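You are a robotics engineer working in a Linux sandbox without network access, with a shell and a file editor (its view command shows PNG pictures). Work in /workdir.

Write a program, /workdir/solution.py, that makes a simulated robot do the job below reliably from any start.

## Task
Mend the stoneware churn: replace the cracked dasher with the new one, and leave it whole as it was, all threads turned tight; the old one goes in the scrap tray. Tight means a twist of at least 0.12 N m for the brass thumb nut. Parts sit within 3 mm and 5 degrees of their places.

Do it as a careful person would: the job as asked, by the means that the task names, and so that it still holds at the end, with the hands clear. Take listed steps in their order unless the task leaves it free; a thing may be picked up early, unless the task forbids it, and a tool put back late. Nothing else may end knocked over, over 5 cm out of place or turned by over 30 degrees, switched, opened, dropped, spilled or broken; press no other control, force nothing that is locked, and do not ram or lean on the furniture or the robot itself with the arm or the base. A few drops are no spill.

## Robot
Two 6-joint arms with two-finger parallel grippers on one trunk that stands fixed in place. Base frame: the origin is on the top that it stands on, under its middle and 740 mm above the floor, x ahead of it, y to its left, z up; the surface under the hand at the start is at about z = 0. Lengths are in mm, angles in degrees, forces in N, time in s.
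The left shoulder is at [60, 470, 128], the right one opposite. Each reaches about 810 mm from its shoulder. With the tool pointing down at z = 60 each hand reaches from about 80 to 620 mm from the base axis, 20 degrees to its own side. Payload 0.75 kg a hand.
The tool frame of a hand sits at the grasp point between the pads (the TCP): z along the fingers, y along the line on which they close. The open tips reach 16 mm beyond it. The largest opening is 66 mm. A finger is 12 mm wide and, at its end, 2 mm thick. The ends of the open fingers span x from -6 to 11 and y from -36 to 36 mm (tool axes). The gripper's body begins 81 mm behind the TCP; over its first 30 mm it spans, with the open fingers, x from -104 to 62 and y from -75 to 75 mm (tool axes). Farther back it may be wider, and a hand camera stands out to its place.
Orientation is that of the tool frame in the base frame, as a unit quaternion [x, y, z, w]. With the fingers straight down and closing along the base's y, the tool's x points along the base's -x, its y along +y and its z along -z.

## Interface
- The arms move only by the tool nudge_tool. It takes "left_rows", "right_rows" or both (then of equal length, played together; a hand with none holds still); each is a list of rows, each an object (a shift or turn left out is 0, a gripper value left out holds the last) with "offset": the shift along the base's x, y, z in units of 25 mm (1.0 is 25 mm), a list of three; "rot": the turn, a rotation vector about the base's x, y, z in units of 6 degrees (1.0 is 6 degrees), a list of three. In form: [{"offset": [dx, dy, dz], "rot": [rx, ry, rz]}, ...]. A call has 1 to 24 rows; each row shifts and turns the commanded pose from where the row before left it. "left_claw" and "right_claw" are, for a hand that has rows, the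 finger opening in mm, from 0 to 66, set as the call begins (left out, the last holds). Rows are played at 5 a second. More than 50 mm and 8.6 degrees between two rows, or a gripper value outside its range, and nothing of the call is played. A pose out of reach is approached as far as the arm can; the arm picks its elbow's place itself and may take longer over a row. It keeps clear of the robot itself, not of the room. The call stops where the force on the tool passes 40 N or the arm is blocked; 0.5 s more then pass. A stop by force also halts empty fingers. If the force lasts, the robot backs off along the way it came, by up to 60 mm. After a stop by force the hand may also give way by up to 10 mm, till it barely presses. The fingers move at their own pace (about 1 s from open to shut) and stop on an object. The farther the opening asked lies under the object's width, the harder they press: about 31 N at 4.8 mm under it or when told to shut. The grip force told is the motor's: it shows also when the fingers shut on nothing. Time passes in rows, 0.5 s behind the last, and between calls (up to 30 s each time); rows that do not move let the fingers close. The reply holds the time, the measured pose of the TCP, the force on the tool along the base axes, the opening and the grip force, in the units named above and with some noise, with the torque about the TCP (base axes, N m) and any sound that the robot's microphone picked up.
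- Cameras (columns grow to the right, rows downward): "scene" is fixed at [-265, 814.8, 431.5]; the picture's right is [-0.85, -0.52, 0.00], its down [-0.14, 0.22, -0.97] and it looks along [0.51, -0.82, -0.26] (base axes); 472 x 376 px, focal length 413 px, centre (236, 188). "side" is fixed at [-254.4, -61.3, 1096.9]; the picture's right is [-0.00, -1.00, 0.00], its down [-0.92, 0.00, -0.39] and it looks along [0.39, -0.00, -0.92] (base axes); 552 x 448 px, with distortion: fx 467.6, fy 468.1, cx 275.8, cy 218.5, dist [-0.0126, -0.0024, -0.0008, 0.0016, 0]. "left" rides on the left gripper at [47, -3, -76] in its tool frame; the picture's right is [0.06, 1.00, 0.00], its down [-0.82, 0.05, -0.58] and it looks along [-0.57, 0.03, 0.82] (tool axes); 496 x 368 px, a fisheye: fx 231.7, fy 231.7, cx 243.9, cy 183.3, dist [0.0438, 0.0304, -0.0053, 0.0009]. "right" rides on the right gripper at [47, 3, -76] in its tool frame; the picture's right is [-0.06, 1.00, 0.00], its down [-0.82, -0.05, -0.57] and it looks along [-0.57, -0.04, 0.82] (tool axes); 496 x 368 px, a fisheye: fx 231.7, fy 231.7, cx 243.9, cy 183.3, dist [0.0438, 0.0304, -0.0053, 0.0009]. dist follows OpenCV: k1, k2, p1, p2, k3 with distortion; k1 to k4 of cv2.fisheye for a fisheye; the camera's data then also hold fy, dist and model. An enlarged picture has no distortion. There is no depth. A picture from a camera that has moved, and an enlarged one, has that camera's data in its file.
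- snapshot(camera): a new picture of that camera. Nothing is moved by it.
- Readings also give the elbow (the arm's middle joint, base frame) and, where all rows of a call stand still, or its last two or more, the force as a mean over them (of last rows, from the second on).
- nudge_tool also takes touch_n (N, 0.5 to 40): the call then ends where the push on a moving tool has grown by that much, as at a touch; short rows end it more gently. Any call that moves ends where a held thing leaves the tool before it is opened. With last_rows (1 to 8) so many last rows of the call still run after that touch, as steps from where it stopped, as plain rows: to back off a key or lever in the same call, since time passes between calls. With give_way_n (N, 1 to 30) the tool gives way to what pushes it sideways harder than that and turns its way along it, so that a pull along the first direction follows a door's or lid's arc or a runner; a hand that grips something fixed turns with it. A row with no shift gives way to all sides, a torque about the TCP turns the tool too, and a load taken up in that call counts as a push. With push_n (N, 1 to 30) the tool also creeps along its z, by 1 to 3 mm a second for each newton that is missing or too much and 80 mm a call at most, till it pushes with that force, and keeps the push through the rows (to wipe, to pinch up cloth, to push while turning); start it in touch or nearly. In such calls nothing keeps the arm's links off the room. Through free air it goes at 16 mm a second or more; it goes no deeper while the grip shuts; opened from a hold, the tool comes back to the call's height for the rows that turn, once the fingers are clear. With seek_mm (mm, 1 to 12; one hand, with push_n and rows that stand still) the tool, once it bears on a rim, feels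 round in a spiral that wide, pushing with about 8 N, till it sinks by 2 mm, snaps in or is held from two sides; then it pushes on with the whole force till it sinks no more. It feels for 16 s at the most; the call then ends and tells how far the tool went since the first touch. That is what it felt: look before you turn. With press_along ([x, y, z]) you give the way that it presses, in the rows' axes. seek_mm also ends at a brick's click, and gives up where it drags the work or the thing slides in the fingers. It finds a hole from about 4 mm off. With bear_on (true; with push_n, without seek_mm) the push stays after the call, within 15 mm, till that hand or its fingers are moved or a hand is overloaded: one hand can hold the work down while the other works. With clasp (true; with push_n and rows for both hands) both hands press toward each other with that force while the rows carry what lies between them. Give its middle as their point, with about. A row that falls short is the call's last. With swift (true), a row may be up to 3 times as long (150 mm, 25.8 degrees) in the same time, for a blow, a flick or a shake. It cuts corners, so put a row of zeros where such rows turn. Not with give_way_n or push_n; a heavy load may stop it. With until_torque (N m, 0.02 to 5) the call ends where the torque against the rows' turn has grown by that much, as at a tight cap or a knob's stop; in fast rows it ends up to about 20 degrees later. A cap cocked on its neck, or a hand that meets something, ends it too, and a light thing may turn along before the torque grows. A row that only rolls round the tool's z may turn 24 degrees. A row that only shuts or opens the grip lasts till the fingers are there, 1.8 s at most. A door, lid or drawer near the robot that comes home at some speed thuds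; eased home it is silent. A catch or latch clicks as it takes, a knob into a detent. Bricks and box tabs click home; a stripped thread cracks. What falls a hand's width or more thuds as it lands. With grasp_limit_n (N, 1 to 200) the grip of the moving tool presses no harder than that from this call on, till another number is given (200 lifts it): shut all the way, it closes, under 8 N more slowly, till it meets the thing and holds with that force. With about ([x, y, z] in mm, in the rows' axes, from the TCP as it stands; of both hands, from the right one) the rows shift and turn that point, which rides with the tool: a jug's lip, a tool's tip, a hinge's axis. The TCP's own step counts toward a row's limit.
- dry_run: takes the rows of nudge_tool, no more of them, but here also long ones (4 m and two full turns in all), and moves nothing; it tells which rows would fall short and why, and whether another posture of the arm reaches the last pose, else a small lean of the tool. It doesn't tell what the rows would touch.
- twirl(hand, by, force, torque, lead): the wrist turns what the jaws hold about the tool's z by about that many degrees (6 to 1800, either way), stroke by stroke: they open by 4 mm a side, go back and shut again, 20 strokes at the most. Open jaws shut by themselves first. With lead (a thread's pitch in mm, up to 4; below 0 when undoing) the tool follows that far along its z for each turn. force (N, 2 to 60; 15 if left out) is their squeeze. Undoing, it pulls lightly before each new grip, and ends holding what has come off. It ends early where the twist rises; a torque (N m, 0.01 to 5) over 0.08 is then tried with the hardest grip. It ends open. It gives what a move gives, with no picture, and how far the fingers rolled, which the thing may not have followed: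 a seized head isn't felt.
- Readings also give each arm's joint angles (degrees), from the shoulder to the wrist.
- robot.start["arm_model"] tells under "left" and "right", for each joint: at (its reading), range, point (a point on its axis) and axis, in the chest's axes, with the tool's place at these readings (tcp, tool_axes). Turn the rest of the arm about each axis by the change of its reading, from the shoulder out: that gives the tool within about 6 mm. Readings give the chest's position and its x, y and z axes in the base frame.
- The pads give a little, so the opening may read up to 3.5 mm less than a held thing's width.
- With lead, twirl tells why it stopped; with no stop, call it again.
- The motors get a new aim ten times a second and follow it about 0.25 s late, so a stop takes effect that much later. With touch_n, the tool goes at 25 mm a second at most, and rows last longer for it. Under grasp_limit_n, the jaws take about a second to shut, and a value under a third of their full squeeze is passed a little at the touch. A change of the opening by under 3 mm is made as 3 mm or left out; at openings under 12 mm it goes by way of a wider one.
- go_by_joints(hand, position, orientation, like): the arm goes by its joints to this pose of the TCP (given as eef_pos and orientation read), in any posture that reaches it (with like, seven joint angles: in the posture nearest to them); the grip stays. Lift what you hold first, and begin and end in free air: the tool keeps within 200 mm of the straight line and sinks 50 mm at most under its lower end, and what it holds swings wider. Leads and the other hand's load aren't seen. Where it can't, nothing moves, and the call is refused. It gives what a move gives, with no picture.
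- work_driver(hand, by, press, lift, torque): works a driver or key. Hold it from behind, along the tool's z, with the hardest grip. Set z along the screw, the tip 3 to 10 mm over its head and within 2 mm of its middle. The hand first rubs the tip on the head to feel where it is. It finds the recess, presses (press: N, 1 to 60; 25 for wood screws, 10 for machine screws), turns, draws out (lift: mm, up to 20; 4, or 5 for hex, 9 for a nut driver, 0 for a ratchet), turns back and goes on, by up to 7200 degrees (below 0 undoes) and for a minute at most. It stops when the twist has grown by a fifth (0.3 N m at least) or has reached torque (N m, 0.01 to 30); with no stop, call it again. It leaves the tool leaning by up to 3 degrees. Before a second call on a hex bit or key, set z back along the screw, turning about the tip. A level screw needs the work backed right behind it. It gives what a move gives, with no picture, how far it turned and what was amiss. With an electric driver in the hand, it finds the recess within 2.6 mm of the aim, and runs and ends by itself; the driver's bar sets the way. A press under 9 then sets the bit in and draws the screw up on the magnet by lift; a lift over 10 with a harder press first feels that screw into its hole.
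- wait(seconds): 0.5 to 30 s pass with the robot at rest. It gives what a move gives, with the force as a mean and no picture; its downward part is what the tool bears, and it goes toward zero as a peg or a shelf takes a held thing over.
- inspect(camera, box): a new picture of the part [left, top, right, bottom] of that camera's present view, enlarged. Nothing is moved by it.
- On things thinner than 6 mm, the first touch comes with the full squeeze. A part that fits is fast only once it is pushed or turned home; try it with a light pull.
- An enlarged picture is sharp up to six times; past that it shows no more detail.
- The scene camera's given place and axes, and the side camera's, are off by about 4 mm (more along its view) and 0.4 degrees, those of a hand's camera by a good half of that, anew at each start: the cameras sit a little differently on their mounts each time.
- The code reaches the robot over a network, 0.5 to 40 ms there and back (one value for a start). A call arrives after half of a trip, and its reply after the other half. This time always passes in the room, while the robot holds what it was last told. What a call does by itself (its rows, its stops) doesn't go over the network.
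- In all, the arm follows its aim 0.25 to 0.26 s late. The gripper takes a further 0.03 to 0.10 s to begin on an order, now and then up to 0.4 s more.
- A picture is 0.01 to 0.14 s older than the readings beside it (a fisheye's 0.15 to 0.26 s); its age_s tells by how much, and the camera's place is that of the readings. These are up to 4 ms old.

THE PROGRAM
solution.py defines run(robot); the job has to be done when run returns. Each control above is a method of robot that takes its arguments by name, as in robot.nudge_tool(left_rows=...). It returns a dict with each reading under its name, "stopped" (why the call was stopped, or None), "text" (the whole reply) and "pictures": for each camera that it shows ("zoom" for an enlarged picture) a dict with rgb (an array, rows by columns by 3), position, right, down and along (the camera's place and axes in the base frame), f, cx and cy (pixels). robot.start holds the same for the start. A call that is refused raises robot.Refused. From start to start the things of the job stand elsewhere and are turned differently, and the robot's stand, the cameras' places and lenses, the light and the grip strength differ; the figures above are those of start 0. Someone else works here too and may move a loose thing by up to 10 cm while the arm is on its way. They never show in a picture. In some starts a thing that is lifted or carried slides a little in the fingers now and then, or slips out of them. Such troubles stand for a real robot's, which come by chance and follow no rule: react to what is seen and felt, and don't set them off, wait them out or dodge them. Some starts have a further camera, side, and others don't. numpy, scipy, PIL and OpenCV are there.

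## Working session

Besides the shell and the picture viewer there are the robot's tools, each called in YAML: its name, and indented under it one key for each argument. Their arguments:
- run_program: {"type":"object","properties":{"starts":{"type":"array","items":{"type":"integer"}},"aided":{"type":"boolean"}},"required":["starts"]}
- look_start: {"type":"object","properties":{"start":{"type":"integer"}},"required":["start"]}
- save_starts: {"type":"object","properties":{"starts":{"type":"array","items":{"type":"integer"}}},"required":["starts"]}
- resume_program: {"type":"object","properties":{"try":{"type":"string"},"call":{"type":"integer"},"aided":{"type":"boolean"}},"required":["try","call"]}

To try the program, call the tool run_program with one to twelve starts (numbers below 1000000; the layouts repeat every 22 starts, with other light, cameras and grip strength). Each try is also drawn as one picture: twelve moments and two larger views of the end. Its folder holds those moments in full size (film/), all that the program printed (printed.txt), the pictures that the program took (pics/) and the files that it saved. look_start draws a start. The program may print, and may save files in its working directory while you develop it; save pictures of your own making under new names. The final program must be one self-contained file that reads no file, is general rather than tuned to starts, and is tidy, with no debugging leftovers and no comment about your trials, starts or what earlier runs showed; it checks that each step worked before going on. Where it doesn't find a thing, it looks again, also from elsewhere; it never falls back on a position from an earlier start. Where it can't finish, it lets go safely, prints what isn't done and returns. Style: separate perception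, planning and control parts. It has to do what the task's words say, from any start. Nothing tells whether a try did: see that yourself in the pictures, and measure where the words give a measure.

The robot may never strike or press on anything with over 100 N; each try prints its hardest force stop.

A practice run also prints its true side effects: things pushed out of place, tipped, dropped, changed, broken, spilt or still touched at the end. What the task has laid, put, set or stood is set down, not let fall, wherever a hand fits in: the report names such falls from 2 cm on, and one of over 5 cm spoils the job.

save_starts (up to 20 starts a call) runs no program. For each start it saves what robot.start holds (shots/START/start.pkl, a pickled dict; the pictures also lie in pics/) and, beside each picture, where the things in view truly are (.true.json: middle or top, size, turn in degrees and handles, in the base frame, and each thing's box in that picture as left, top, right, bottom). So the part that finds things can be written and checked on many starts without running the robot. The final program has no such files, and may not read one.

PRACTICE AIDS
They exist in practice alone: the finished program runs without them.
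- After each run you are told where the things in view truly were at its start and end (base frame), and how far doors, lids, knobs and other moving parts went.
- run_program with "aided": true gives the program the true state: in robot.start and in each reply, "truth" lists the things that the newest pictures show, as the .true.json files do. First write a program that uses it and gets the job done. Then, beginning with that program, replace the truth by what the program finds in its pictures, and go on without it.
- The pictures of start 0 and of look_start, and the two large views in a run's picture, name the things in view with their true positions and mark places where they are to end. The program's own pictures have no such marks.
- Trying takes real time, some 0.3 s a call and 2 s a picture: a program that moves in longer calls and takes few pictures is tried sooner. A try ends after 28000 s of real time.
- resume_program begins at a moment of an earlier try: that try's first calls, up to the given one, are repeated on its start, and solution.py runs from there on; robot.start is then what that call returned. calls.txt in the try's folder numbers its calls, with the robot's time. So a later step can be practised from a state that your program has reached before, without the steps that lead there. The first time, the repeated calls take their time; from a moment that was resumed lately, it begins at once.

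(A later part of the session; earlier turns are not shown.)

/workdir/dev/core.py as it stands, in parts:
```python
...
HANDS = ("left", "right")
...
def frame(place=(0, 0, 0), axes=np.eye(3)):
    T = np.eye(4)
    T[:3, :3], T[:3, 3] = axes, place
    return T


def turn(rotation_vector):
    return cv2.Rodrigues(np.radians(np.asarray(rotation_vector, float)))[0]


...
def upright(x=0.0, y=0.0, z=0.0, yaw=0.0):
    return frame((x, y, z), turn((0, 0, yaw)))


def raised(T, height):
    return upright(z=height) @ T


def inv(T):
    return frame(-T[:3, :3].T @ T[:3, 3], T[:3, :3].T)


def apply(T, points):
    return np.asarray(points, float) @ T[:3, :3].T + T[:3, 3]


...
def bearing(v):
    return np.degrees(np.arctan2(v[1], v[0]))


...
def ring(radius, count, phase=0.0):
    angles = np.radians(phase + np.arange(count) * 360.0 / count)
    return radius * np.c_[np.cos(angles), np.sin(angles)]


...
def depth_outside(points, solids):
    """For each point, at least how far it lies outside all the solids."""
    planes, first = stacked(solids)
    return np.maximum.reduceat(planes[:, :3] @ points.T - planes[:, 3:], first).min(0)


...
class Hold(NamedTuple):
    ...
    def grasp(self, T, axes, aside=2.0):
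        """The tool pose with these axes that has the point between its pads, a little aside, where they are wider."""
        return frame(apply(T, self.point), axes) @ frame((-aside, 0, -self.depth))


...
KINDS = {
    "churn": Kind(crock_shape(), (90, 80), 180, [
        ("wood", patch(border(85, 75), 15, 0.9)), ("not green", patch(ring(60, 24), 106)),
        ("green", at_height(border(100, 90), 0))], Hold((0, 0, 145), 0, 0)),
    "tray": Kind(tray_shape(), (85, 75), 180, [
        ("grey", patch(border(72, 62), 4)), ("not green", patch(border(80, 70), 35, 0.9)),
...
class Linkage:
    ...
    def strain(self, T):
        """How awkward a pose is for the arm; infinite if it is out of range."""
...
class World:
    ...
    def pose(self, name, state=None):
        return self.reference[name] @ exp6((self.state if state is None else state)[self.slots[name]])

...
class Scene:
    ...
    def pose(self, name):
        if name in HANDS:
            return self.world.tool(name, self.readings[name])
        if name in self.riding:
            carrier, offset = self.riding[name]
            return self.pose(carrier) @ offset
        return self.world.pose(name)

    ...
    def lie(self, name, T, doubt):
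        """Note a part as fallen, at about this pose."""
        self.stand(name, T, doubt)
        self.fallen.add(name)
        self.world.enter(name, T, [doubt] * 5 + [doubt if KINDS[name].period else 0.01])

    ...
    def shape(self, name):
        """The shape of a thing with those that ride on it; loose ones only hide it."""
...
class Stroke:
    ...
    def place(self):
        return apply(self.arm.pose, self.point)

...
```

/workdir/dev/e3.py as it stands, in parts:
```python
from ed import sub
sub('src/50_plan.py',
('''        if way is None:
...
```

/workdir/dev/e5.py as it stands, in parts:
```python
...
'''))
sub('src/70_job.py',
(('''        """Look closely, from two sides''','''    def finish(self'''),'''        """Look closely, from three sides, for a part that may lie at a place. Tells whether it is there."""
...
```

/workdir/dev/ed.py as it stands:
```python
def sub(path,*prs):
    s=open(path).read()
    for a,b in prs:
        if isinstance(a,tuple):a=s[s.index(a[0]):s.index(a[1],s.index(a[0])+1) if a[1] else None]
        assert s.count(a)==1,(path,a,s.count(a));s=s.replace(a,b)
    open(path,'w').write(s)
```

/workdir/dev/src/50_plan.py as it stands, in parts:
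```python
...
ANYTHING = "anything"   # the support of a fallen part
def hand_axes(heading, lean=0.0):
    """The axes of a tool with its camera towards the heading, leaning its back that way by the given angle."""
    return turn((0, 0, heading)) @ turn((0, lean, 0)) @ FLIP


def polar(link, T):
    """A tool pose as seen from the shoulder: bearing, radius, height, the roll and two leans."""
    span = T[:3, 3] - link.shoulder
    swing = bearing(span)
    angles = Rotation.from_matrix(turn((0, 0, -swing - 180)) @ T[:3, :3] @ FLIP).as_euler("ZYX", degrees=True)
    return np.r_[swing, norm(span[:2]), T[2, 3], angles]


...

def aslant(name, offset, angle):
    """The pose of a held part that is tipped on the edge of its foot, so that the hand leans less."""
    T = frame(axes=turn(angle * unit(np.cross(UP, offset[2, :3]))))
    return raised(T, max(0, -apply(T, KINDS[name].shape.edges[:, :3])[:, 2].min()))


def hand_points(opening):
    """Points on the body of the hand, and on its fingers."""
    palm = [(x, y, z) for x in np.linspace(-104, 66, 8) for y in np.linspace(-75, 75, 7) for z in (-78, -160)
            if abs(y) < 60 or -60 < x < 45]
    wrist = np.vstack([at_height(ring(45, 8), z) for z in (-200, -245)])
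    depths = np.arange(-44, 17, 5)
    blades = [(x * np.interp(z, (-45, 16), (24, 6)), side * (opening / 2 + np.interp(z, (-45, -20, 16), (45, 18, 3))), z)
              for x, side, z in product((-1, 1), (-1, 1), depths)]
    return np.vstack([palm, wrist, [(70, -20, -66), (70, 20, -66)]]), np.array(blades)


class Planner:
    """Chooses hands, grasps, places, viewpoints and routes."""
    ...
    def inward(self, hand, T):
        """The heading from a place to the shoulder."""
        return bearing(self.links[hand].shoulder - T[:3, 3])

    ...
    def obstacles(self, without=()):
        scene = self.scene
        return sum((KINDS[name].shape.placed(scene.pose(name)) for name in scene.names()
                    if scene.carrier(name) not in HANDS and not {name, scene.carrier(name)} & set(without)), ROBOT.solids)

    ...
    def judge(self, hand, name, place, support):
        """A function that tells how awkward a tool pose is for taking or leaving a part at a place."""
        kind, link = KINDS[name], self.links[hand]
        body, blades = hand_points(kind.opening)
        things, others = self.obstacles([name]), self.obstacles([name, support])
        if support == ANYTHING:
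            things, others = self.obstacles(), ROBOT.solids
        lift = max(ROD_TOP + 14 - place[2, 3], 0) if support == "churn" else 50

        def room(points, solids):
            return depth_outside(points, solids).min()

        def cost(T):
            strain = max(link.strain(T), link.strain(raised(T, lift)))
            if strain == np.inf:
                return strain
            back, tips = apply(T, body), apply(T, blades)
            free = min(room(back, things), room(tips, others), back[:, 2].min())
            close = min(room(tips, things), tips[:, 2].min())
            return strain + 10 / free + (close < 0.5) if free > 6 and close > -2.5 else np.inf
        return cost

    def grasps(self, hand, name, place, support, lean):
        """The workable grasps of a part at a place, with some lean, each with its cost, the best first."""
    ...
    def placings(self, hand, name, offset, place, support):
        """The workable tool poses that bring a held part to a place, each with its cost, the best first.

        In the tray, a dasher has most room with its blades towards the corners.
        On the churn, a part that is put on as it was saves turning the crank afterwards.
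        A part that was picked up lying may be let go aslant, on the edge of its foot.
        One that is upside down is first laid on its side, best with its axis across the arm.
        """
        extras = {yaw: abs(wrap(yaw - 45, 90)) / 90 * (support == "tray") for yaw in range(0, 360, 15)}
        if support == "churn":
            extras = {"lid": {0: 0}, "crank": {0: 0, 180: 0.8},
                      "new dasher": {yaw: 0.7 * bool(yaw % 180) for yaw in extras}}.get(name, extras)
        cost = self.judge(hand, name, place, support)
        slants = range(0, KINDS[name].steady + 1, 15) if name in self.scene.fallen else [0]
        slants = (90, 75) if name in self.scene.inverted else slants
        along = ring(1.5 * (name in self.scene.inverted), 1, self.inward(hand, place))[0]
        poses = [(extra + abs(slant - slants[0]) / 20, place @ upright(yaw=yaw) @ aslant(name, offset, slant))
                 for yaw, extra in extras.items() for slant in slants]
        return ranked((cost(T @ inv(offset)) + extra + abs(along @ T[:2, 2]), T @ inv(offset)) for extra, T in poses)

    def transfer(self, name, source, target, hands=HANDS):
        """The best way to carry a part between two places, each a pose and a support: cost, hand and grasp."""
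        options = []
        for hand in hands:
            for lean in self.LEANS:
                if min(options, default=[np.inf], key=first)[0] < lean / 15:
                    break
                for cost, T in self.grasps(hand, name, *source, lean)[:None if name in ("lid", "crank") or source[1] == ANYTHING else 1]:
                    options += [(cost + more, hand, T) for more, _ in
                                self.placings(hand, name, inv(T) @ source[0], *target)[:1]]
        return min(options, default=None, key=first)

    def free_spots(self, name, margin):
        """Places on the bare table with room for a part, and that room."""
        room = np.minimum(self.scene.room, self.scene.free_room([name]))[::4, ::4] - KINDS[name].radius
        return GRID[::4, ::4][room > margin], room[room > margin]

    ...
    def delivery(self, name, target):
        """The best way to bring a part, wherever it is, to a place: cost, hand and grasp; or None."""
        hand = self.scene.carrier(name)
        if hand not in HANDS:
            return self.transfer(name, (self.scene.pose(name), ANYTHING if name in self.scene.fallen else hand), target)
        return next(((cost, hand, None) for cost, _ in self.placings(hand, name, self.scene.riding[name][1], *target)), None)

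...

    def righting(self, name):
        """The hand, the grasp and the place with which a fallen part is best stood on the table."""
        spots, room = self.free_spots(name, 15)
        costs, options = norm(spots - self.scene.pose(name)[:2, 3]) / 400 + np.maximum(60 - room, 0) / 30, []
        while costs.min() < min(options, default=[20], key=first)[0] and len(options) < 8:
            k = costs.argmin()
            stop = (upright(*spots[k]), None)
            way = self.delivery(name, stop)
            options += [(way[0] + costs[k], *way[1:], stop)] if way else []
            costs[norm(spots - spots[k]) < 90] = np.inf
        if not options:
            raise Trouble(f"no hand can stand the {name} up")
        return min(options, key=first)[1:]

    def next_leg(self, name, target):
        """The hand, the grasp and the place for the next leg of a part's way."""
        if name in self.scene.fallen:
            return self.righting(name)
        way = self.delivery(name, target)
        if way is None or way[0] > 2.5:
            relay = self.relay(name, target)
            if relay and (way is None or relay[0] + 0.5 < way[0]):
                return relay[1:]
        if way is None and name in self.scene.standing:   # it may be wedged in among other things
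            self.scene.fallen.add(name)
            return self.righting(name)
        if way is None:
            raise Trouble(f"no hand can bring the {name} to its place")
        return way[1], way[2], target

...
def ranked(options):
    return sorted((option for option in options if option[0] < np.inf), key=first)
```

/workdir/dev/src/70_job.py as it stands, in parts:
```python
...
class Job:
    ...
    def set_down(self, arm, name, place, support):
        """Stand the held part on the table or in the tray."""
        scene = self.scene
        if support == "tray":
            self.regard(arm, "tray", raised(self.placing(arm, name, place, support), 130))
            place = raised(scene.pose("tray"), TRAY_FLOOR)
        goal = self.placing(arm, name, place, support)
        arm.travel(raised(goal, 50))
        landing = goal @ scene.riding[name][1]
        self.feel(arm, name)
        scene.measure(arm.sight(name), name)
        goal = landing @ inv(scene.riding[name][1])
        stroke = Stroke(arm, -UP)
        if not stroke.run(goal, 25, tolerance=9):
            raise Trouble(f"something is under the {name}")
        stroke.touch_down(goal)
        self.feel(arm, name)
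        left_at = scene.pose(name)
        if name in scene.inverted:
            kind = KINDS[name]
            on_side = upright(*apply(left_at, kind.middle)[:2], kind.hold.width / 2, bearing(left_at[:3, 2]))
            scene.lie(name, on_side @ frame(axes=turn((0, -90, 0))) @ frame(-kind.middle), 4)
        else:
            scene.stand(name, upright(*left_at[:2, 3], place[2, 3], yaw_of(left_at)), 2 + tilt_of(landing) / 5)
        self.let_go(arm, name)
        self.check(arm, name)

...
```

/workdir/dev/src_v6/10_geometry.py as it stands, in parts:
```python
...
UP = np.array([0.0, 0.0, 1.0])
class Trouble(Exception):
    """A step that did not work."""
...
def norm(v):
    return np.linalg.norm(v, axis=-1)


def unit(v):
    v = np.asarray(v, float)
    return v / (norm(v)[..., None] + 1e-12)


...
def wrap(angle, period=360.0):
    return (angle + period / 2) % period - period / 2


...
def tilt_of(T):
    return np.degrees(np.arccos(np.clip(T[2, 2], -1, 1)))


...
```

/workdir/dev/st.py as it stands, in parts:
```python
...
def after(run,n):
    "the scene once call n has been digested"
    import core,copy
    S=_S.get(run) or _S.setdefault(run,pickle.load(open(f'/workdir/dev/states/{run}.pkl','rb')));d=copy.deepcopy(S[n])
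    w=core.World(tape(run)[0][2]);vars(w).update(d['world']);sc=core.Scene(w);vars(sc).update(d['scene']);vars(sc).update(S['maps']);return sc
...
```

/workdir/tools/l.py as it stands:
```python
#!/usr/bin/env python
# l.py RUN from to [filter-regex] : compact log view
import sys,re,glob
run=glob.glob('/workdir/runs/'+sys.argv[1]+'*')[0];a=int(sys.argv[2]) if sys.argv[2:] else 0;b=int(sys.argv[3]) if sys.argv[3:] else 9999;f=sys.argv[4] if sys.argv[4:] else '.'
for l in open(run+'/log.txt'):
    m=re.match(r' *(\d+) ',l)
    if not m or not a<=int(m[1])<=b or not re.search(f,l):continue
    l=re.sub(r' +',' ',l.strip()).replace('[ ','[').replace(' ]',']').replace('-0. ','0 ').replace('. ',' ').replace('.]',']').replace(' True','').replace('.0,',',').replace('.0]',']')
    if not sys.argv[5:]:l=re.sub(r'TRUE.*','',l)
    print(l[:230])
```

```bash
cd /workdir; python tools/l.py 063 0 75 '# | l |! ' 1 | cut -c1-190; python tools/l.py 063 140 200 '# | l |! ' 1 | cut -c1-190 | tail -14
```

```text
2  l travel <[184.8 133.3 198.2]|111 t39.5> F [2 -8 3] Tz -0.06 op 40.0
3 # observe churn m 0.96 s 0.75 <[217.9 47.3 -0]|-130 t0.0> d [-0.9 -0.2 0 0 0 0.6] TRUE(2) [216, 49] z[0, 153] yaw -130.0 tilt 0
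4  l travel <[202.2 86.5 196.7]|110 t39.4> F [-3 8 -2] Tz -0.02 op 40.0
5 # observe churn m 0.94 s 0.48 <[218 47.3 -0]|-130 t0.0> d [0 0.1 0 0 0 0.2] TRUE(4) [216, 49] z[0, 153] yaw -130.0 tilt 0
6 # measure nut m 0.91 s 1.00 <[218.3 47.1 141.9]|-130 t4.1> d [-0.1 0.4 -0.1 -1 3.9 -0] off <[-0.1 0.4 141.9]|-0 t4.0> TRUE(4) [216, 49] z[141, 155] yaw 60.0 tilt 176
7  l s25.0 <[210.1 67.8 178.4]|111 t40.3> [-3 8 -2] gap 24.1 [0.1 -0.2] lag 0.0 push -2
8  l s14.5 <[213 58 165.3]|111 t40.3> [-4 8 -2] gap 7.6 [0.9 -0.4] lag 0.0 push -1
9  l s5.0 <[214.8 54.4 160.3]|111 t40.1> [-3 9 -2] gap 1.2 [0.6 -0.7] lag 0.0 push -1
10  l s0.0 <[216 53.1 161.4]|112 t40.5> [-2 7 0] gap 1.0 [-0.6 0.5] lag 0.0 push -1
11  l grip <[216.1 52.7 161.7]|111 t40.5> F [0 0 0] Tz -0.01 op 25.5
12  l s4.0 <[215.6 53 162.3]|111 t40.2> [1 -3 -9] gap 24.5 [0.5 -0.3] lag 3.4 push -0
13  l s4.0 <[215.7 53.1 164.3]|111 t39.8> [-1 -2 -10] gap 22.5 [0.4 -0.3] lag 5.4 push 1
14  l s4.0 <[216.1 52.6 166.5]|111 t39.7> [0 -2 -8] gap 20.3 [0 0.2] lag 7.2 push -1
15  l s4.0 <[216 52.9 167.8]|111 t39.6> [1 -7 -10] gap 19.0 [0.1 -0.1] lag 10.0 push 1
16  l s22.0 <[216.3 54.2 191.8]|111 t39.9> [-1 0 -7] gap 15.0 [-0.2 -1.5] lag 0.0 push -2
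17  l pause <[216.3 54.4 192.3]|111 t39.8> F [0 0 -7] Tz -0.02 op 25.5
18 # measure nut m 0.94 s 0.72 <[218.5 49.2 172.6]|-130 t4.0> d [-0.3 -0.1 0.2 -1.9 -2.3 -0] off <[8.3 0.1 18.7]|-111 t43.9> TRUE(17) [216, 50] z[172, 186] yaw 60.0 tilt 176
20  l travel <[177.2 235 72.3]|-164 t31.1> F [2 -2 4] Tz -0.16 op 25.5
21 # measure nut m 0.94 s 0.72 <[161 230.4 60.4]|-66 t74.9> d [0.1 0.1 0 0 0 -0] off <[8.3 0.1 18.8]|-111 t43.9> TRUE(20) [163, 233] z[43, 83] yaw 118.0 tilt 105
22  l s25.0 <[177.3 234.4 46.8]|-164 t31.3> [2 -2 4] gap 22.4 [-1.1 0.2] lag 0.0 push -2
23  l s13.4 <[176.2 235.1 32.7]|-163 t31.4> [1 -2 4] gap 8.2 [0 -0.5] lag 0.0 push -2
24  l s3.0 <[176.8 234.3 28.9]|-163 t31.4> [2 -1 4] gap 9.4 [-0.7 0.3] lag 0.0 push -2
25  l s3.0 <[175.8 235.2 25.5]|-163 t31.4> [2 -1 4] gap 6.0 [0.4 -0.5] lag 0.0 push -1
26  l s3.0 <[176.2 234.2 22.9]|-164 t31.5> [2 3 11] gap 3.4 [-0.1 0.4] lag 0.4 push 6
27  l s2.9 <[176.2 233.9 22.6]|-164 t31.7> [3 2 18] gap 3.2 [0 0.7] lag 3.1 push 12
28  l relax <[175.9 233.8 22.7]|-164 t31.7> F [-1 1 4] Tz 0.04 op 25.5
29  l let_go <[205 245.5 70.3]|-163 t31.7> F [-2 0 -6] Tz 0.17 op 40.3
30 # observe nut m 0.99 s 1.00 <[176.2 232.8 14.6]|17 t88.4> d [1.6 -1.1 1.6 0.5 1.6 0] TRUE(29) [166, 231] z[-5, 33] yaw 108.0 tilt 90
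32  l travel <[168.7 229.9 93.8]|17 t0.0> F [0 -1 4] Tz -0.01 op 40.3
33 # observe nut m 0.92 s 1.00 <[176.3 232.9 14.8]|17 t88.5> d [0.2 0 -0.2 -0.1 0 -0] TRUE(32) [166, 231] z[-5, 33] yaw 108.0 tilt 90
34  l s25.0 <[170 231.4 67.9]|17 t0.6> [1 -1 5] gap 43.0 [-1.3 -0.9] lag 0.0 push -1
35  l s25.0 <[168.6 231.2 42.3]|17 t0.4> [1 -1 5] gap 17.4 [0.1 -0.7] lag 0.0 push -0
36  l pause <[168.5 231.2 41.8]|17 t0.4> F [1 -1 6] Tz -0.05 op 40.3
37 # observe nut m 0.89 s 1.00 <[177.1 233 17.3]|17 t89.1> d [2.6 -0.1 -0.7 0.3 -0.6 0] TRUE(36) [166, 231] z[-5, 33] yaw 108.0 tilt 90
38  l s8.6 <[169.4 231 33.2]|17 t0.5> [1 -2 4] gap 5.8 [0.1 -0.5] lag 0.0 push -1
39  l s5.0 <[169.7 231.1 27]|17 t0.5> [1 -1 4] gap -0.4 [-0.2 -0.6] lag 0.0 push -1
40  l grip <[169.3 231.6 26.5]|18 t0.6> F [0 2 0] Tz 0.06 op 25.2
41  l s4.0 <[168 233.5 27.3]|17 t1.2> [-1 2 -6] gap 44.2 [1.2 -1.8] lag 3.2 push -3
42  l s4.0 <[168.8 232 31.9]|17 t0.7> [-1 1 -8] gap 39.6 [0.4 -0.3] lag 0.0 push -0
43  l s22.0 <[170 231.7 53.5]|18 t0.8> [0 2 -8] gap 38.1 [-0.8 -0] lag 0.0 push -1
44  l s22.0 <[168.3 231 75.5]|18 t0.8> [0 0 -7] gap 16.1 [1 0.6] lag 0.0 push -2
45  l pause <[167.9 230.5 76.8]|17 t0.6> F [-1 -2 -7] Tz -0.03 op 25.2
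46 # measure nut m 0.80 s 0.66 <[175.8 233.1 67.1]|-159 t89.0> d [-0.4 1.1 -0.5 0.6 -2.1 0] off <[8.3 0.1 9.7]|-150 t89.2> TRUE(45) [164, 231] z[44, 82] yaw 108.0 tilt 90
47  l travel <[160.4 232.5 68.3]|0 t46.2> F [-4 4 1] Tz 0.00 op 25.2
48 # measure nut m 0.88 s 0.67 <[155.2 232.4 55.1]|-0 t42.1> d [-3.2 -0.1 2.4 -1 2.5 -0] off <[6 0.2 12.9]|-15 t88.3> TRUE(47) [146, 233] z[42, 77] yaw 55.0 tilt 43
49  l s25.0 <[165.4 231.5 42.8]|0 t43.8> [3 -3 4] gap 20.1 [-0.9 -1.4] lag 0.0 push -2
50  l s12.1 <[165 230.4 29.5]|0 t43.8> [3 -1 3] gap 6.8 [-0.5 -0.3] lag 0.0 push -2
51  l s3.0 <[164.9 230.1 25.7]|0 t43.7> [3 -1 4] gap 8.0 [-0.4 -0.1] lag 0.0 push -1
52  l s3.0 <[164.7 229.9 23.1]|1 t43.7> [4 1 8] gap 5.4 [-0.2 0.2] lag 0.4 push 3
53  l s3.0 <[164.6 229.7 23]|1 t43.7> [4 3 15] gap 5.3 [-0.1 0.4] lag 3.3 push 9
54  l relax <[164.5 229.5 22.9]|1 t43.8> F [-2 1 3] Tz 0.05 op 25.2
55  l let_go <[205 230.2 65.3]|0 t43.8> F [-3 1 -6] Tz 0.14 op 40.3
56 # observe nut m 0.97 s 1.00 <[161 229.4 0]|1 t0.0> d [1 -0.2 0 0 0 0] TRUE(55) [157, 230] z[0, 12] yaw 46.0 tilt 0
58  l travel <[161.9 228.7 88.6]|113 t0.7> F [-2 7 -3] Tz 0.03 op 40.3
59 # observe nut m 0.94 s 1.00 <[161.4 229.1 0]|1 t0.0> d [0.4 -0.2 0 0 0 -0] TRUE(58) [157, 230] z[0, 12] yaw 46.0 tilt 0
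60  l s25.0 <[162.2 227.6 63.9]|113 t0.3> [1 0 5] gap 43.8 [0 -0.3] lag 0.0 push -1
61  l s25.0 <[162.3 227.1 39]|113 t0.4> [1 -1 5] gap 19.0 [-0.1 0.2] lag 0.0 push -0
62  l pause <[162.3 227.2 38.6]|113 t0.4> F [1 -2 4] Tz -0.03 op 40.3
63 # observe nut m 0.98 s 1.00 <[161.3 229.2 0]|1 t0.0> d [-0.1 0 0 0 0 0] TRUE(62) [157, 230] z[0, 12] yaw 46.0 tilt 0
64  l s11.2 <[162.6 226.7 27.3]|113 t0.4> [1 -1 4] gap 7.2 [-0.5 0.7] lag 0.0 push -1
65  l s5.0 <[161.8 228.2 21.8]|113 t0.9> [0 -1 4] gap 1.8 [0.3 -0.8] lag 0.0 push -2
66  l s2.0 <[161.6 227.7 18]|113 t0.9> [1 -4 4] gap -2.1 [0.6 -0.4] lag 0.0 push -2
67  l grip <[161.3 228.9 17.6]|113 t1.2> F [-2 6 0] Tz 0.04 op 25.5
68  l s4.0 <[160.3 231 18.5]|112 t2.1> [-1 2 -5] gap 44.1 [1 -2] lag 3.1 push -4
69  l s4.0 <[161.2 229.7 23.5]|112 t1.2> [0 0 -7] gap 39.1 [0.1 -0.7] lag 0.0 push -2
70  l s22.0 <[161.5 229.2 44]|113 t1.2> [0 2 -7] gap 38.7 [-0.2 -0.3] lag 0.0 push -2
71  l s22.0 <[160.4 227.6 66.4]|113 t1.1> [1 0 -8] gap 16.2 [0.9 1.3] lag 0.0 push -1
72  l pause <[160.3 227.2 67.3]|113 t1.1> F [0 1 -7] Tz -0.02 op 25.5
73 # measure nut m 0.84 s 0.71 <[160.3 227.3 49.4]|1 t0.2> d [0 -0.1 -0.3 0.2 0 -0] off <[-0.2 0.1 17.9]|112 t1.0> TRUE(72) [156, 228] z[50, 62] yaw 47.0 tilt 0
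74  l travel <[217.8 46.7 231.9]|102 t1.9> F [-6 14 -8] Tz -0.02 op 25.5
75 # observe churn m 0.95 s 0.78 <[218.7 47.6 -0]|-130 t0.1> d [0 -0.1 0 0 0 -0.1] TRUE(74) [216, 49] z[0, 153] yaw -130.0 tilt 0
143  l pause <[212.9 50.7 162.7]|-160 t1.1> F [-1 5 0] Tz -0.19 op 25.2
144  l roll <[212.9 50.7 162.6]|-161 t1.2> F [1 -5 5] Tz 0.22 op 25.2
145  l pause <[212.9 50.7 162.6]|-161 t1.2> F [2 -5 6] Tz 0.20 op 25.2
146  l roll <[213 50.7 162.6]|-163 t1.2> F [2 -5 4] Tz 0.19 op 25.2
147  l pause <[213 50.7 162.6]|-163 t1.2> F [1 -4 4] Tz 0.23 op 25.2
148  l roll <[213 50.6 162.6]|-165 t1.2> F [-2 5 0] Tz 0.26 op 25.2
149  l pause <[213 50.6 162.6]|-166 t1.2> F [-3 6 0] Tz 0.24 op 25.2
150  l roll <[213 50.5 162.6]|-168 t1.2> F [-2 5 0] Tz 0.27 op 25.2
151  l pause <[213 50.5 162.6]|-168 t1.2> F [-4 6 0] Tz 0.29 op 25.2
152  l tighten_nut <[213 50.5 162.7]|-169 t1.3> F [-1 4 -3] Tz 0.06 op 40.3
153  l relax <[212.7 50.3 162.8]|-168 t1.3> F [2 -5 -2] Tz -0.04 op 40.3
154  l let_go <[213.7 49.6 225.5]|-167 t1.1> F [-4 10 -7] Tz 0.01 op 40.3
155 # observe churn m 0.93 s 0.76 <[211.8 50.1 -0]|-135 t0.1> d [0 -0.4 0 0 0 -0.5] TRUE(154) [208, 51] z[0, 153] yaw -135.0 tilt 0
156 # measure nut m 0.92 s 0.99 <[211.7 50.4 141.6]|-135 t0.2> d [0.2 -0.1 -0.3 -0.2 -0.1 -0] off <[-0.2 -0.2 141.7]|0 t0.2> TRUE(154) [208, 51] z[142, 154] yaw 28.0 tilt 0
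```

```bash
cd /workdir/dev; printf 'go 110 45 0\ngo 110 70 0\ngo 135 20 0\ngo 135 100 0\n' > drop_queue.txt
```

```text
(no output)
```

resume_program:
  try: "027_start47"
  call: 110
  aided: true

```text
start 47: the program ran to its end; ended at 473 s after 86 calls; force stops 0; side effects: none; picture: runs/064_start47/film.png
truly, at the start (base frame, mm): stoneware churn middle [216.0, 49.0, 77.0], turned -130.0 degrees; new dasher middle [81.0, -260.0, 56.0], turned 62.0 degrees; wooden churn lid middle [216.0, 49.0, 114.0], turned -130.0 degrees; red churn crank middle [199.0, 28.0, 149.0], turned -130.0 degrees; brass thumb nut middle [216.0, 49.0, 148.0], turned -130.0 degrees; crock scrap top [272.0, -216.0, 4.0], turned -77.0 degrees; scrap tray middle [272.0, -216.0, 18.0], turned -77.0 degrees; leaflet middle [495.0, 211.0, 133.0], turned -99.0 degrees
truly, at the end (base frame, mm): stoneware churn middle [216.0, 49.0, 77.0], turned -130.0 degrees; new dasher middle [81.0, -260.0, 56.0], turned 62.0 degrees; wooden churn lid middle [216.0, 49.0, 114.0], turned -130.0 degrees; red churn crank middle [50.0, 126.0, 13.0], turned 26.0 degrees; brass thumb nut middle [355.0, 413.0, 6.0], turned -84.0 degrees; cracked dasher middle [216.0, 49.0, 86.0], turned -130.0 degrees; crock scrap top [272.0, -216.0, 4.0], turned -77.0 degrees; scrap tray middle [272.0, -216.0, 18.0], turned -77.0 degrees
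Setback: the hand was stopped on its way.
Setback: no hand can stand the crank up.
Setback: no hand can stand the crank up.
Setback: no hand can stand the crank up.
Setback: no hand can stand the crank up.
Setback: no hand can stand the crank up.
crank 45.0 0 FAILED 86
```

resume_program:
  try: "027_start47"
  call: 110
  aided: true

```text
start 47: the program ran to its end; ended at 236 s after 19 calls; force stops 0; side effects: none; picture: runs/065_start47/film.png
truly, at the start (base frame, mm): stoneware churn middle [216.0, 49.0, 77.0], turned -130.0 degrees; new dasher middle [81.0, -260.0, 56.0], turned 62.0 degrees; wooden churn lid middle [216.0, 49.0, 114.0], turned -130.0 degrees; red churn crank middle [199.0, 28.0, 149.0], turned -130.0 degrees; brass thumb nut middle [216.0, 49.0, 148.0], turned -130.0 degrees; crock scrap top [272.0, -216.0, 4.0], turned -77.0 degrees; scrap tray middle [272.0, -216.0, 18.0], turned -77.0 degrees; leaflet middle [495.0, 211.0, 133.0], turned -99.0 degrees
truly, at the end (base frame, mm): stoneware churn middle [216.0, 49.0, 77.0], turned -130.0 degrees; new dasher middle [81.0, -260.0, 56.0], turned 62.0 degrees; wooden churn lid middle [216.0, 48.0, 114.0], turned -130.0 degrees; red churn crank middle [10.0, 94.0, 21.0], turned -29.0 degrees; brass thumb nut middle [355.0, 413.0, 6.0], turned -84.0 degrees; cracked dasher middle [216.0, 49.0, 86.0], turned -130.0 degrees; crock scrap top [272.0, -216.0, 4.0], turned -77.0 degrees; scrap tray middle [272.0, -216.0, 18.0], turned -77.0 degrees
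Setback: the hand was stopped on its way.
crank 70.0 0 done 19
```

resume_program:
  try: "027_start47"
  call: 135
  aided: true

```text
start 47: the program ran to its end; ended at 336 s after 55 calls; force stops 0; side effects: none; picture: runs/066_start47/film.png
truly, at the start (base frame, mm): stoneware churn middle [216.0, 49.0, 77.0], turned -130.0 degrees; new dasher middle [81.0, -260.0, 56.0], turned 62.0 degrees; wooden churn lid middle [216.0, 49.0, 114.0], turned -130.0 degrees; red churn crank middle [199.0, 28.0, 149.0], turned -130.0 degrees; brass thumb nut middle [216.0, 49.0, 148.0], turned -130.0 degrees; crock scrap top [272.0, -216.0, 4.0], turned -77.0 degrees; scrap tray middle [272.0, -216.0, 18.0], turned -77.0 degrees; leaflet middle [495.0, 211.0, 133.0], turned -99.0 degrees
truly, at the end (base frame, mm): stoneware churn middle [216.0, 48.0, 77.0], turned -130.0 degrees; new dasher middle [81.0, -260.0, 56.0], turned 62.0 degrees; wooden churn lid middle [260.0, 289.0, 14.0], turned 125.0 degrees; red churn crank middle [72.0, 184.0, 21.0], turned -99.0 degrees; brass thumb nut middle [355.0, 413.0, 6.0], turned -84.0 degrees; cracked dasher middle [216.0, 49.0, 86.0], turned -129.0 degrees; crock scrap top [272.0, -216.0, 4.0], turned -77.0 degrees; leaflet middle [495.0, 211.0, 133.0], turned -99.0 degrees; scrap tray middle [272.0, -216.0, 18.0], turned -77.0 degrees
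Setback: the hand was stopped on its way.
lid 20.0 0 done 55
```

resume_program:
  try: "027_start47"
  call: 135
  aided: true

```text
start 47: the program ran to its end; ended at 303 s after 45 calls; force stops 0; side effects: none; picture: runs/067_start47/film.png
truly, at the start (base frame, mm): stoneware churn middle [216.0, 49.0, 77.0], turned -130.0 degrees; new dasher middle [81.0, -260.0, 56.0], turned 62.0 degrees; wooden churn lid middle [216.0, 49.0, 114.0], turned -130.0 degrees; red churn crank middle [199.0, 28.0, 149.0], turned -130.0 degrees; brass thumb nut middle [216.0, 49.0, 148.0], turned -130.0 degrees; crock scrap top [272.0, -216.0, 4.0], turned -77.0 degrees; scrap tray middle [272.0, -216.0, 18.0], turned -77.0 degrees; leaflet middle [495.0, 211.0, 133.0], turned -99.0 degrees
truly, at the end (base frame, mm): stoneware churn middle [216.0, 48.0, 77.0], turned -130.0 degrees; new dasher middle [81.0, -260.0, 56.0], turned 62.0 degrees; wooden churn lid middle [276.0, 292.0, 14.0], turned -15.0 degrees; red churn crank middle [72.0, 184.0, 21.0], turned -99.0 degrees; brass thumb nut middle [355.0, 413.0, 6.0], turned -84.0 degrees; cracked dasher middle [216.0, 48.0, 86.0], turned -129.0 degrees; crock scrap top [272.0, -216.0, 4.0], turned -77.0 degrees; leaflet middle [495.0, 211.0, 133.0], turned -99.0 degrees; scrap tray middle [272.0, -216.0, 18.0], turned -77.0 degrees
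Setback: the hand was stopped on its way.
lid 100.0 0 done 45
```

```bash
cd /workdir; python tools/l.py 064 0 40 'find_f|make_out|! ' 1 | cut -c1-190|head; for r in 065 066 067; do echo $r; python tools/l.py $r 0 200 'find_f|find_on|> make_out|! |take_hold|grip|measure|set_down' 1 | cut -c1-200; done
```

```text
4 ! set_down Trouble('the hand was stopped on its way')
4 ! bring Trouble('the hand was stopped on its way')
18 > make_out crank <[40.7 155 6.7]|0 t0.0>
25 # find_fallen crank m 0.96 s 0.90 <[21.3 134.8 16.4]|26 t89.9> d [-19.5 -20.2 9.7 86.1 26.7 13.8] TRUE(24) [50, 126] z[-10, 37] yaw 26.0 tilt 90
25 < make_out
25 ! bring Trouble('no hand can stand the crank up')
34 > make_out crank <[5.7 130 6.7]|0 t0.0>
065
0 > set_down left crank <[80 210 0]|-86 t0.0> None
4 ! set_down Trouble('the hand was stopped on its way')
4 ! bring Trouble('the hand was stopped on its way')
12 > make_out crank <[-14.3 100 6.7]|0 t0.0>
19 # find_fallen crank m 0.89 s 1.00 <[-11 106.5 0]|-29 t0.0> d [3.2 6.5 -6.7 0 0 -29.3] TRUE(18) [10, 94] z[0, 42] yaw -29.0 tilt 0
066
0 > set_down left lid <[280 290 0]|-39 t0.0> None
4 ! set_down Trouble('the hand was stopped on its way')
4 ! bring Trouble('the hand was stopped on its way')
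11 # find_on_churn lid False m 0.49 s 0.95 TRUE(10) [270, 141] z[-11, 128] yaw -134.0 tilt 56
13 # find_on_churn lid False m 0.53 s 0.99 TRUE(12) [270, 141] z[-11, 128] yaw -134.0 tilt 56
15 # find_on_churn lid False m 0.46 s 0.96 TRUE(14) [270, 141] z[-11, 128] yaw -134.0 tilt 56
19 > make_out lid <[300 135 14.6]|0 t0.0>
26 # find_fallen lid m 0.97 s 0.87 <[266.8 128.7 50.5]|98 t55.6> d [-33.2 -6.3 35.9 -17.7 57.9 76.7] TRUE(25) [270, 141] z[-11, 128] yaw -134.0 tilt 56
26 > take_hold left lid <[280.2 150.9 75.1]|-121 t20.0>
37  l grip <[281.4 152 75.5]|-121 t19.4> F [-3 1 0] Tz 0.08 op 44.8
44 # measure lid m 0.89 s 0.65 <[267.9 131.3 99.6]|98 t54.1> d [0.4 -1 0.3 -0.4 -0.6 0] off <[16.7 0.1 32.9]|150 t35.4> TRUE(43) [271, 143] z[39, 176] yaw -134.0 tilt 54
44 > set_down left lid <[260 290 0]|0 t0.0> None
47 # measure lid m 0.96 s 0.65 <[260.6 290.9 58.9]|-14 t14.9> d [0.5 -0.2 -0.1 -0.2 -0.5 -0] off <[16.3 0.1 33.3]|150 t34.9> TRUE(46) [259, 291] z[39, 105] yaw 130.0 tilt 15
067
0 > set_down left lid <[280 290 0]|-39 t0.0> None
4 ! set_down Trouble('the hand was stopped on its way')
4 ! bring Trouble('the hand was stopped on its way')
12 > make_out lid <[290 185 14.6]|0 t0.0>
19 # find_fallen lid m 0.98 s 0.95 <[280.5 156 9.4]|-57 t11.6> d [-9.5 -29 -5.2 -11.8 2.8 -57.2] TRUE(18) [280, 161] z[-6, 56] yaw -102.0 tilt 11
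19 > take_hold left lid <[282.4 158.1 45.4]|48 t0.0>
28  l grip <[282.2 158.5 47.1]|48 t0.2> F [0 0 0] Tz 0.02 op 45.5
35 # measure lid m 0.94 s 0.69 <[280 157.2 62.2]|-57 t11.5> d [-0.1 -0.1 1 -0.1 -0.4 -0] off <[-2.9 0.2 36.1]|105 t11.6> TRUE(34) [279, 162] z[45, 108] yaw -102.0 tilt 12
35 > set_down left lid <[280 290 0]|0 t0.0> None
37 # measure lid m 0.94 s 0.69 <[280.6 289.7 48.4]|30 t0.4> d [0 -0.1 0 -0.2 0 0] off <[-2.9 0.2 36]|105 t11.8> TRUE(36) [276, 292] z[48, 77] yaw -15.0 tilt 1
```

```bash
cd /workdir/dev; export OMP_NUM_THREADS=1 OPENBLAS_NUM_THREADS=1; cat > t_flip2.py <<'E'
from st import *
import time,core
np.set_printoptions(precision=0,suppress=True,linewidth=200)
sc=after('027_start47',110);pl=core.Planner(sc);name='crank'
sc.lie(name,upright(21.3,134.8,16.4,26)@frame(axes=turn((90,0,0)))@upright(yaw=-8),3);print(sc.pose(name).round(2))
for hand in HANDS:
    link=pl.links[hand];p=link.shoulder[:2]+ring(300,1,-50*np.sign(link.shoulder[1]))[0]
    for lean in pl.LEANS:
        G=pl.grasps(hand,name,sc.pose(name),core.ANYTHING,lean)
        for c,T in G:
            P=pl.placings(hand,name,inv(T)@sc.pose(name),upright(*p),None)
            print(hand,'    %.1f'%c,polar(link,T),[(round(float(c2),1),*polar(link,U)[3:5].round().astype(int).tolist()) for c2,U in P[:1]])
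hand='left';link=pl.links[hand];place=sc.pose(name);towards=bearing(place[:3,2]);body,blades=core.hand_points(50)
for h,pitch in [(towards,p) for p in(0,20,40)]+[(towards+180,-p) for p in(0,20,40)]:
    T=KINDS[name].rescue.grasp(place,core.hand_axes(h,pitch));back,tips=apply(T,body),apply(T,blades)
    print(pitch,link.strain(T),link.strain(raised(T,50)),'body',depth_outside(back,pl.obstacles()).min(),back[:,2].min(),'tips',depth_outside(tips,pl.obstacles()).min(),tips[:,2].min())
E
python t_flip2.py
```

```text
[[  1.   0.   0.  21.]
 [  0.   0.  -1. 135.]
 [ -0.   1.   0.  16.]
 [  0.   0.   0.   1.]]
left     1.7 [ -86.  334.   20. -158.    0.    0.] []
0 0.768490932045023 0.7684908407887039 body 15.448065024402425 85.60630634623634 tips 3.5988414639070214 3.6063063462363374
20 inf inf body 1.1629516104020183 57.70526840060582 tips 6.419696279169571 2.5397626690041193
40 inf inf body -2.2925024450154297 23.88217100771297 tips 8.53177732735439 2.204933691895288
0 0.014870955075459068 0.014870865358088535 body 1.959510697567481 85.60630634623634 tips 4.123366031837122 3.6063063462363374
-20 0.11402767476982797 0.11129500186334278 body -0.5045653927314504 55.984814403661304 tips 9.854797781270591 1.1716820957014455
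-40 0.17276709741783852 0.1765209663451649 body -6.429848793693699 8.648775157052214 tips 10.323834474088457 -0.3662167468508706
```

```bash
cd /workdir/dev; export OMP_NUM_THREADS=1 OPENBLAS_NUM_THREADS=1; python - <<'E'
from ed import sub
sub('src/50_plan.py',
(("def aslant(","def hand_points("),'''def resting(name, axes):
    """The pose of a part with these axes, with its lowest point on the table."""
    return frame(max(0, -(KINDS[name].shape.edges[:, :3] @ axes[2]).min()) * UP, axes)


'''),
(("        A part that was picked up lying may be let go aslant","        extras = {yaw: abs(wrap(yaw - 45"),
'''        A part that is laid down lying is best picked up again if its axis is across the arm.
        """
'''),
(("        slants = range(0, KINDS[name].steady","    def transfer("),
'''        along = ring(1.5 * (name in self.scene.inverted or support == ANYTHING), 1, self.inward(hand, place))[0]
        poses = [(extra + more, place @ upright(yaw=yaw) @ resting(name, axes))
                 for yaw, extra in extras.items() for more, axes in self.slants(name, offset, support)]
        return ranked((cost(T @ inv(offset)) + extra + abs(along @ T[:2, 2]), T @ inv(offset)) for extra, T in poses)

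    def slants(self, name, offset, support):
        """The attitudes in which a held part may be let go, each with its cost.

        A fallen part may be tipped on the edge of its foot, so that the hand leans less; one that is upside down goes on its side.
        """
        if support == ANYTHING:
            return [(0, self.scene.pose(name)[:3, :3])]
        angles = range(0, KINDS[name].steady + 1, 15) if name in self.scene.fallen else [0]
        angles = (90, 75) if name in self.scene.inverted else angles
        return [(abs(angle - angles[0]) / 20, turn(angle * unit(np.cross(UP, offset[2, :3])))) for angle in angles]

'''),
(("    def righting(","    def next_leg("),'''    def righting(self, name):
        """The hand, the grasp and the place with which a fallen part is best stood on the table.

        If it lies too awkwardly for that, it is first laid down elsewhere just as it is.
        """
        spots, room = self.free_spots(name, 15)
        for support in (None, ANYTHING):
            costs, options = norm(spots - self.scene.pose(name)[:2, 3]) / 400 + np.maximum(70 - room, 0) / 20, []
            for _ in range(12):
                k = costs.argmin()
                if costs[k] >= min(options, default=[np.inf], key=first)[0] or len(options) > 5:
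                    break
                stop = (upright(*spots[k]), support)
                way = self.delivery(name, stop)
                options += [(way[0] + costs[k], *way[1:], stop)] if way else []
                costs[norm(spots - spots[k]) < 90] = np.inf
            if options:
                return min(options, key=first)[1:]
        raise Trouble(f"no hand can stand the {name} up")

'''))
sub('src/70_job.py',
("""        if name in scene.inverted:
            kind""","""        if support == ANYTHING:
            scene.lie(name, left_at, 4)
        elif name in scene.inverted:
            kind"""))
E
grep -n "def unit" -A4 src/10_geometry.py; python build.py dbg.py tape.py x_drop.py
cat > t_flip2.py <<'E'
from st import *
import time,core
np.set_printoptions(precision=0,suppress=True,linewidth=200)
rng=np.random.default_rng(1)
def lying(name,x,y,yaw):
    axes={'crank':turn((90,0,0))@turn((0,0,-8)),'nut':turn((90,0,0))}.get(name,turn((108,0,0))@turn((0,0,45)))
    return upright(x,y,0,yaw)@core.resting(name,axes)
for name,n,xy,yaws in(('crank',110,(21,135),(26,200)),('crank',110,(300,280),(0,90,180,270)),('new dasher',187,(150,-250),(0,90,180,270)),('old dasher',167,(120,-150),(0,120,240))):
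  for yaw in yaws:
    sc=after('027_start47',n);pl=core.Planner(sc);sc.lie(name,lying(name,*xy,yaw),3);print(name,xy,yaw,end=': ')
    try:
      for leg in range(3):
        t0=time.time();hand,g,(place,sup)=pl.next_leg(name,None);off=inv(g)@sc.pose(name);T=pl.placings(hand,name,off,place,sup)[0][1]
        print('|',hand,polar(pl.links[hand],g)[[1,3,4]],'->',polar(pl.links[hand],T)[[1,3,4]],'slant %.0f'%tilt_of(T@off),'%.0fs'%(time.time()-t0),end=' ')
        if not sup:break
        sc.lie(name,T@off,3)
    except core.Trouble as e:print(e,end='')
    print()
E
python t_flip2.py
```

```text
68:def unit(v):
69-    v = np.asarray(v, float)
70-    return v / (norm(v)[..., None] + 1e-12)
71-
72-
crank (21, 135) 26: | left [ 334. -158.    0.] -> [ 208. -102.    0.] slant 90 2s | left [210.  76. -20.] -> [207. 117.  55.] slant 15 4s 
crank (21, 135) 200: | left [342.  37.  20.] -> [220. -27. -40.] slant 30 2s 
crank (300, 280) 0: | left [368. -53.   0.] -> [185.  92.  60.] slant 30 1s 
crank (300, 280) 90: | left [ 301. -153.   20.] -> [255.  32. -40.] slant 30 2s 
crank (300, 280) 180: | left [245. -49.  20.] -> [255.  32. -40.] slant 30 4s 
crank (300, 280) 270: | left [324.  49.  20.] -> [255.  32. -40.] slant 30 4s 
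new dasher (150, -250) 0: | right [167.  33.   0.] -> [244. 114.   0.] slant 108 1s | right [245. -65. -20.] -> [224. 110.  88.] slant 0 2s 
new dasher (150, -250) 90: no hand can stand the new dasher up
new dasher (150, -250) 180: | right [317.  17. -20.] -> [224. 110.  88.] slant 0 1s 
new dasher (150, -250) 270: | right [220.  92. -20.] -> [224. 110.  88.] slant 0 2s 
old dasher (120, -150) 0: | right [248.  14.  20.] -> [182.   6. -58.] slant 30 1s 
old dasher (120, -150) 120: | right [382. 140.   0.] -> [ 231. -105.    0.] slant 108 1s | right [232.  74. -20.] -> [224. 110.  88.] slant 0 1s 
old dasher (120, -150) 240: no hand can stand the old dasher up
```

```bash
cd /workdir/dev; export OMP_NUM_THREADS=1 OPENBLAS_NUM_THREADS=1; python - <<'E'
from ed import sub
sub('src/50_plan.py',
("""            strain = max(link.strain(T), link.strain(raised(T, lift)))
            if strain == np.inf:
                return strain
""","""            steep = max(180 - tilt_of(T) - 45, 0)
            strain = max(link.strain(T), link.strain(raised(T, lift))) + steep / 12
            if strain == np.inf or steep > 35:
                return np.inf
"""))
E
python build.py dbg.py tape.py x_drop.py; python t_flip2.py; printf 'go 167 70 0\n' > drop_queue.txt
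```

```text
crank (21, 135) 26: | left [ 334. -158.    0.] -> [ 208. -102.    0.] slant 90 2s | left [210.  76. -20.] -> [208. 134.  40.] slant 30 3s 
crank (21, 135) 200: | left [342.  37.  20.] -> [220. -27. -40.] slant 30 2s 
crank (300, 280) 0: | left [368. -53.   0.] -> [185.  92.  60.] slant 30 1s 
crank (300, 280) 90: | left [ 301. -153.   20.] -> [255.  32. -40.] slant 30 2s 
crank (300, 280) 180: | left [245. -49.  20.] -> [255.  32. -40.] slant 30 3s 
crank (300, 280) 270: | left [324.  49.  20.] -> [255.  32. -40.] slant 30 4s 
new dasher (150, -250) 0: | right [167.  33.   0.] -> [244. 114.   0.] slant 108 1s | right [244. 114.  40.] -> [203.   5. -53.] slant 15 2s 
new dasher (150, -250) 90: no hand can stand the new dasher up
new dasher (150, -250) 180: | right [317.  17. -20.] -> [192. 131.  58.] slant 30 1s 
new dasher (150, -250) 270: | right [220.  92. -40.] -> [570.   4.  38.] slant 30 2s 
old dasher (120, -150) 0: | right [248.  14.  20.] -> [182.   6. -58.] slant 30 1s 
old dasher (120, -150) 120: | right [382. 140.   0.] -> [ 231. -105.    0.] slant 108 2s | right [ 231. -105.   20.] -> [182.   6. -58.] slant 30 2s 
old dasher (120, -150) 240: no hand can stand the old dasher up
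```

resume_program:
  try: "027_start47"
  call: 167
  aided: true

```text
start 47: the program ran to its end; ended at 409 s after 77 calls; force stops 0; side effects: none; picture: runs/068_start47/film.png
truly, at the start (base frame, mm): stoneware churn middle [216.0, 49.0, 77.0], turned -130.0 degrees; new dasher middle [81.0, -260.0, 56.0], turned 62.0 degrees; wooden churn lid middle [216.0, 49.0, 114.0], turned -130.0 degrees; red churn crank middle [199.0, 28.0, 149.0], turned -130.0 degrees; brass thumb nut middle [216.0, 49.0, 148.0], turned -130.0 degrees; crock scrap top [272.0, -216.0, 4.0], turned -77.0 degrees; scrap tray middle [272.0, -216.0, 18.0], turned -77.0 degrees; leaflet middle [495.0, 211.0, 133.0], turned -99.0 degrees
truly, at the end (base frame, mm): stoneware churn middle [216.0, 49.0, 77.0], turned -130.0 degrees; new dasher middle [81.0, -260.0, 56.0], turned 62.0 degrees; wooden churn lid middle [275.0, 292.0, 14.0], turned -84.0 degrees; red churn crank middle [72.0, 184.0, 21.0], turned -99.0 degrees; brass thumb nut middle [355.0, 413.0, 6.0], turned -84.0 degrees; cracked dasher middle [272.0, -218.0, 60.0], turned -121.0 degrees; crock scrap top [272.0, -217.0, 4.0], turned -76.0 degrees; scrap tray middle [272.0, -217.0, 18.0], turned -76.0 degrees; leaflet middle [495.0, 211.0, 133.0], turned -99.0 degrees
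Setback: the hand was stopped on its way.
old dasher 70.0 0 done 77
```

```bash
cd /workdir; python tools/l.py 068 0 200 'find_f|find_on|> make_out|! |take_hold|grip|measure|set_down|let_go|observe old' 1 | cut -c1-200; awk '{print $2}' runs/068_start47/wall.txt | sed -n '1p;$p'
```

```text
0 > set_down right old dasher <[273.7 -220.7 4]|103 t0.0> tray
4 ! face Trouble('the hand was stopped on its way')
4 ! regard Trouble('the hand was stopped on its way')
4 ! set_down Trouble('the hand was stopped on its way')
4 ! bring Trouble('the hand was stopped on its way')
9 # find_on_churn old dasher False m 0.55 s 0.91 TRUE(8) [121, -128] z[-34, 108] yaw 172.0 tilt 90
11 # find_on_churn old dasher False m 0.66 s 0.85 TRUE(10) [121, -128] z[-34, 108] yaw 172.0 tilt 90
13 # find_on_churn old dasher False m 0.42 s 0.73 TRUE(12) [121, -128] z[-34, 108] yaw 172.0 tilt 90
18 > make_out old dasher <[130 -115 -24.8]|0 t0.0>
25 # observe old dasher m 0.85 s 1.00 <[130 -74.7 37.8]|172 t89.6> d [0.2 -0.3 -0.4 0 0.2 0.2] TRUE(24) [121, -128] z[-34, 108] yaw 172.0 tilt 90
25 # observe old dasher m 0.93 s 1.00 <[130.2 -74.9 38]|172 t89.6> d [-0.3 0 0.2 0 0 -0.2] TRUE(24) [121, -128] z[-34, 108] yaw 172.0 tilt 90
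25 # observe old dasher m 0.56 s 1.00 <[130.3 -75 37.9]|172 t89.5> d [0 0.2 0.1 0 -0.1 0] TRUE(24) [121, -128] z[-34, 108] yaw 172.0 tilt 90
25 # find_fallen old dasher m 0.84 s 1.00 <[130.3 -75 37.9]|172 t89.5> d [0.3 40 62.7 50 99.6 -106.7] TRUE(24) [121, -128] z[-34, 108] yaw 172.0 tilt 90
25 > take_hold right old dasher <[118.1 -158.1 38.6]|-98 t0.0>
27 # observe old dasher m 0.63 s 0.79 <[130 -74.9 37.8]|172 t89.6> d [0.3 -0.2 -0.1 0 0 0] TRUE(26) [121, -128] z[-34, 108] yaw 172.0 tilt 90
31 # observe old dasher m 0.62 s 0.68 <[129.7 -74.6 37.8]|172 t89.7> d [0.3 -0.2 -0.2 -0.1 0.1 0] TRUE(30) [121, -128] z[-34, 108] yaw 172.0 tilt 90
34  r grip <[117.4 -158.2 38.4]|-98 t0.4> F [-1 -4 0] Tz -0.02 op 18.1
41 # measure old dasher m 0.95 s 0.33 <[129.5 -72.5 91.8]|172 t89.9> d [0.1 -0.2 -0.6 -0.4 0 -0.3] off <[-85.1 0.1 -0.1]|90 t89.6> TRUE(40) [121, -127] z[20, 162] yaw 172.0 tilt 90
41 > set_down right old dasher <[300 -430 0]|0 t0.0> None
43 # measure old dasher m 0.93 s 0.36 <[298.8 -431.6 64.9]|145 t27.4> d [2 1.9 0 1.8 -1.7 -2.3] off <[-85.2 0.1 2.6]|88 t87.9> TRUE(42) [275, -437] z[32, 196] yaw 145.0 tilt 28
47 > let_go right old dasher
49  r let_go <[306.1 -424.3 123.4]|-164 t58.0> F [-10 -2 -1] Tz -0.02 op 42.2
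50 # observe old dasher m 0.71 s 0.90 <[315.6 -426 0]|150 t0.0> d [-11.4 -11.7 0 0 0 4.1] TRUE(49) [319, -423] z[0, 111] yaw 150.0 tilt 0
50 > take_hold right old dasher <[317.6 -425.6 86]|-170 t0.0>
52 # observe old dasher m 0.88 s 0.98 <[315.5 -426.2 0]|150 t0.1> d [0 0.3 0 0 0 -0.1] TRUE(51) [319, -423] z[0, 111] yaw 150.0 tilt 0
56 # observe old dasher m 0.88 s 0.88 <[315.3 -426.3 -0]|150 t0.1> d [0.1 0.1 0 0 0 0.1] TRUE(55) [319, -423] z[0, 111] yaw 150.0 tilt 0
59  r grip <[317.5 -425.3 86.8]|-170 t0.8> F [2 0 3] Tz -0.06 op 20.7
66 # measure old dasher m 0.95 s 0.65 <[314.5 -425.6 51.6]|150 t0.4> d [0.4 -0.4 0 0 0 0.1] off <[1.4 -0.8 86.8]|40 t0.8> TRUE(65) [318, -423] z[51, 163] yaw 151.0 tilt 0
66 > set_down right old dasher <[273.7 -220.7 4]|103 t0.0> tray
70 # measure old dasher m 0.96 s 0.65 <[270.6 -218.8 53.4]|-122 t0.1> d [0 0 0 0 0 0] off <[1.4 -0.8 86.8]|40 t0.7> TRUE(69) [271, -217] z[53, 164] yaw -121.0 tilt 0
74 > let_go right old dasher
76  r let_go <[270.5 -219 146.9]|-82 t1.2> F [-1 0 -7] Tz -0.01 op 41.8
77 # observe old dasher m 0.81 s 0.96 <[271.4 -220 4]|-121 t0.0> d [0.3 -0.2 0 0 0 0] TRUE(76) [272, -218] z[4, 115] yaw -121.0 tilt 0
7663.8
8048.6
```

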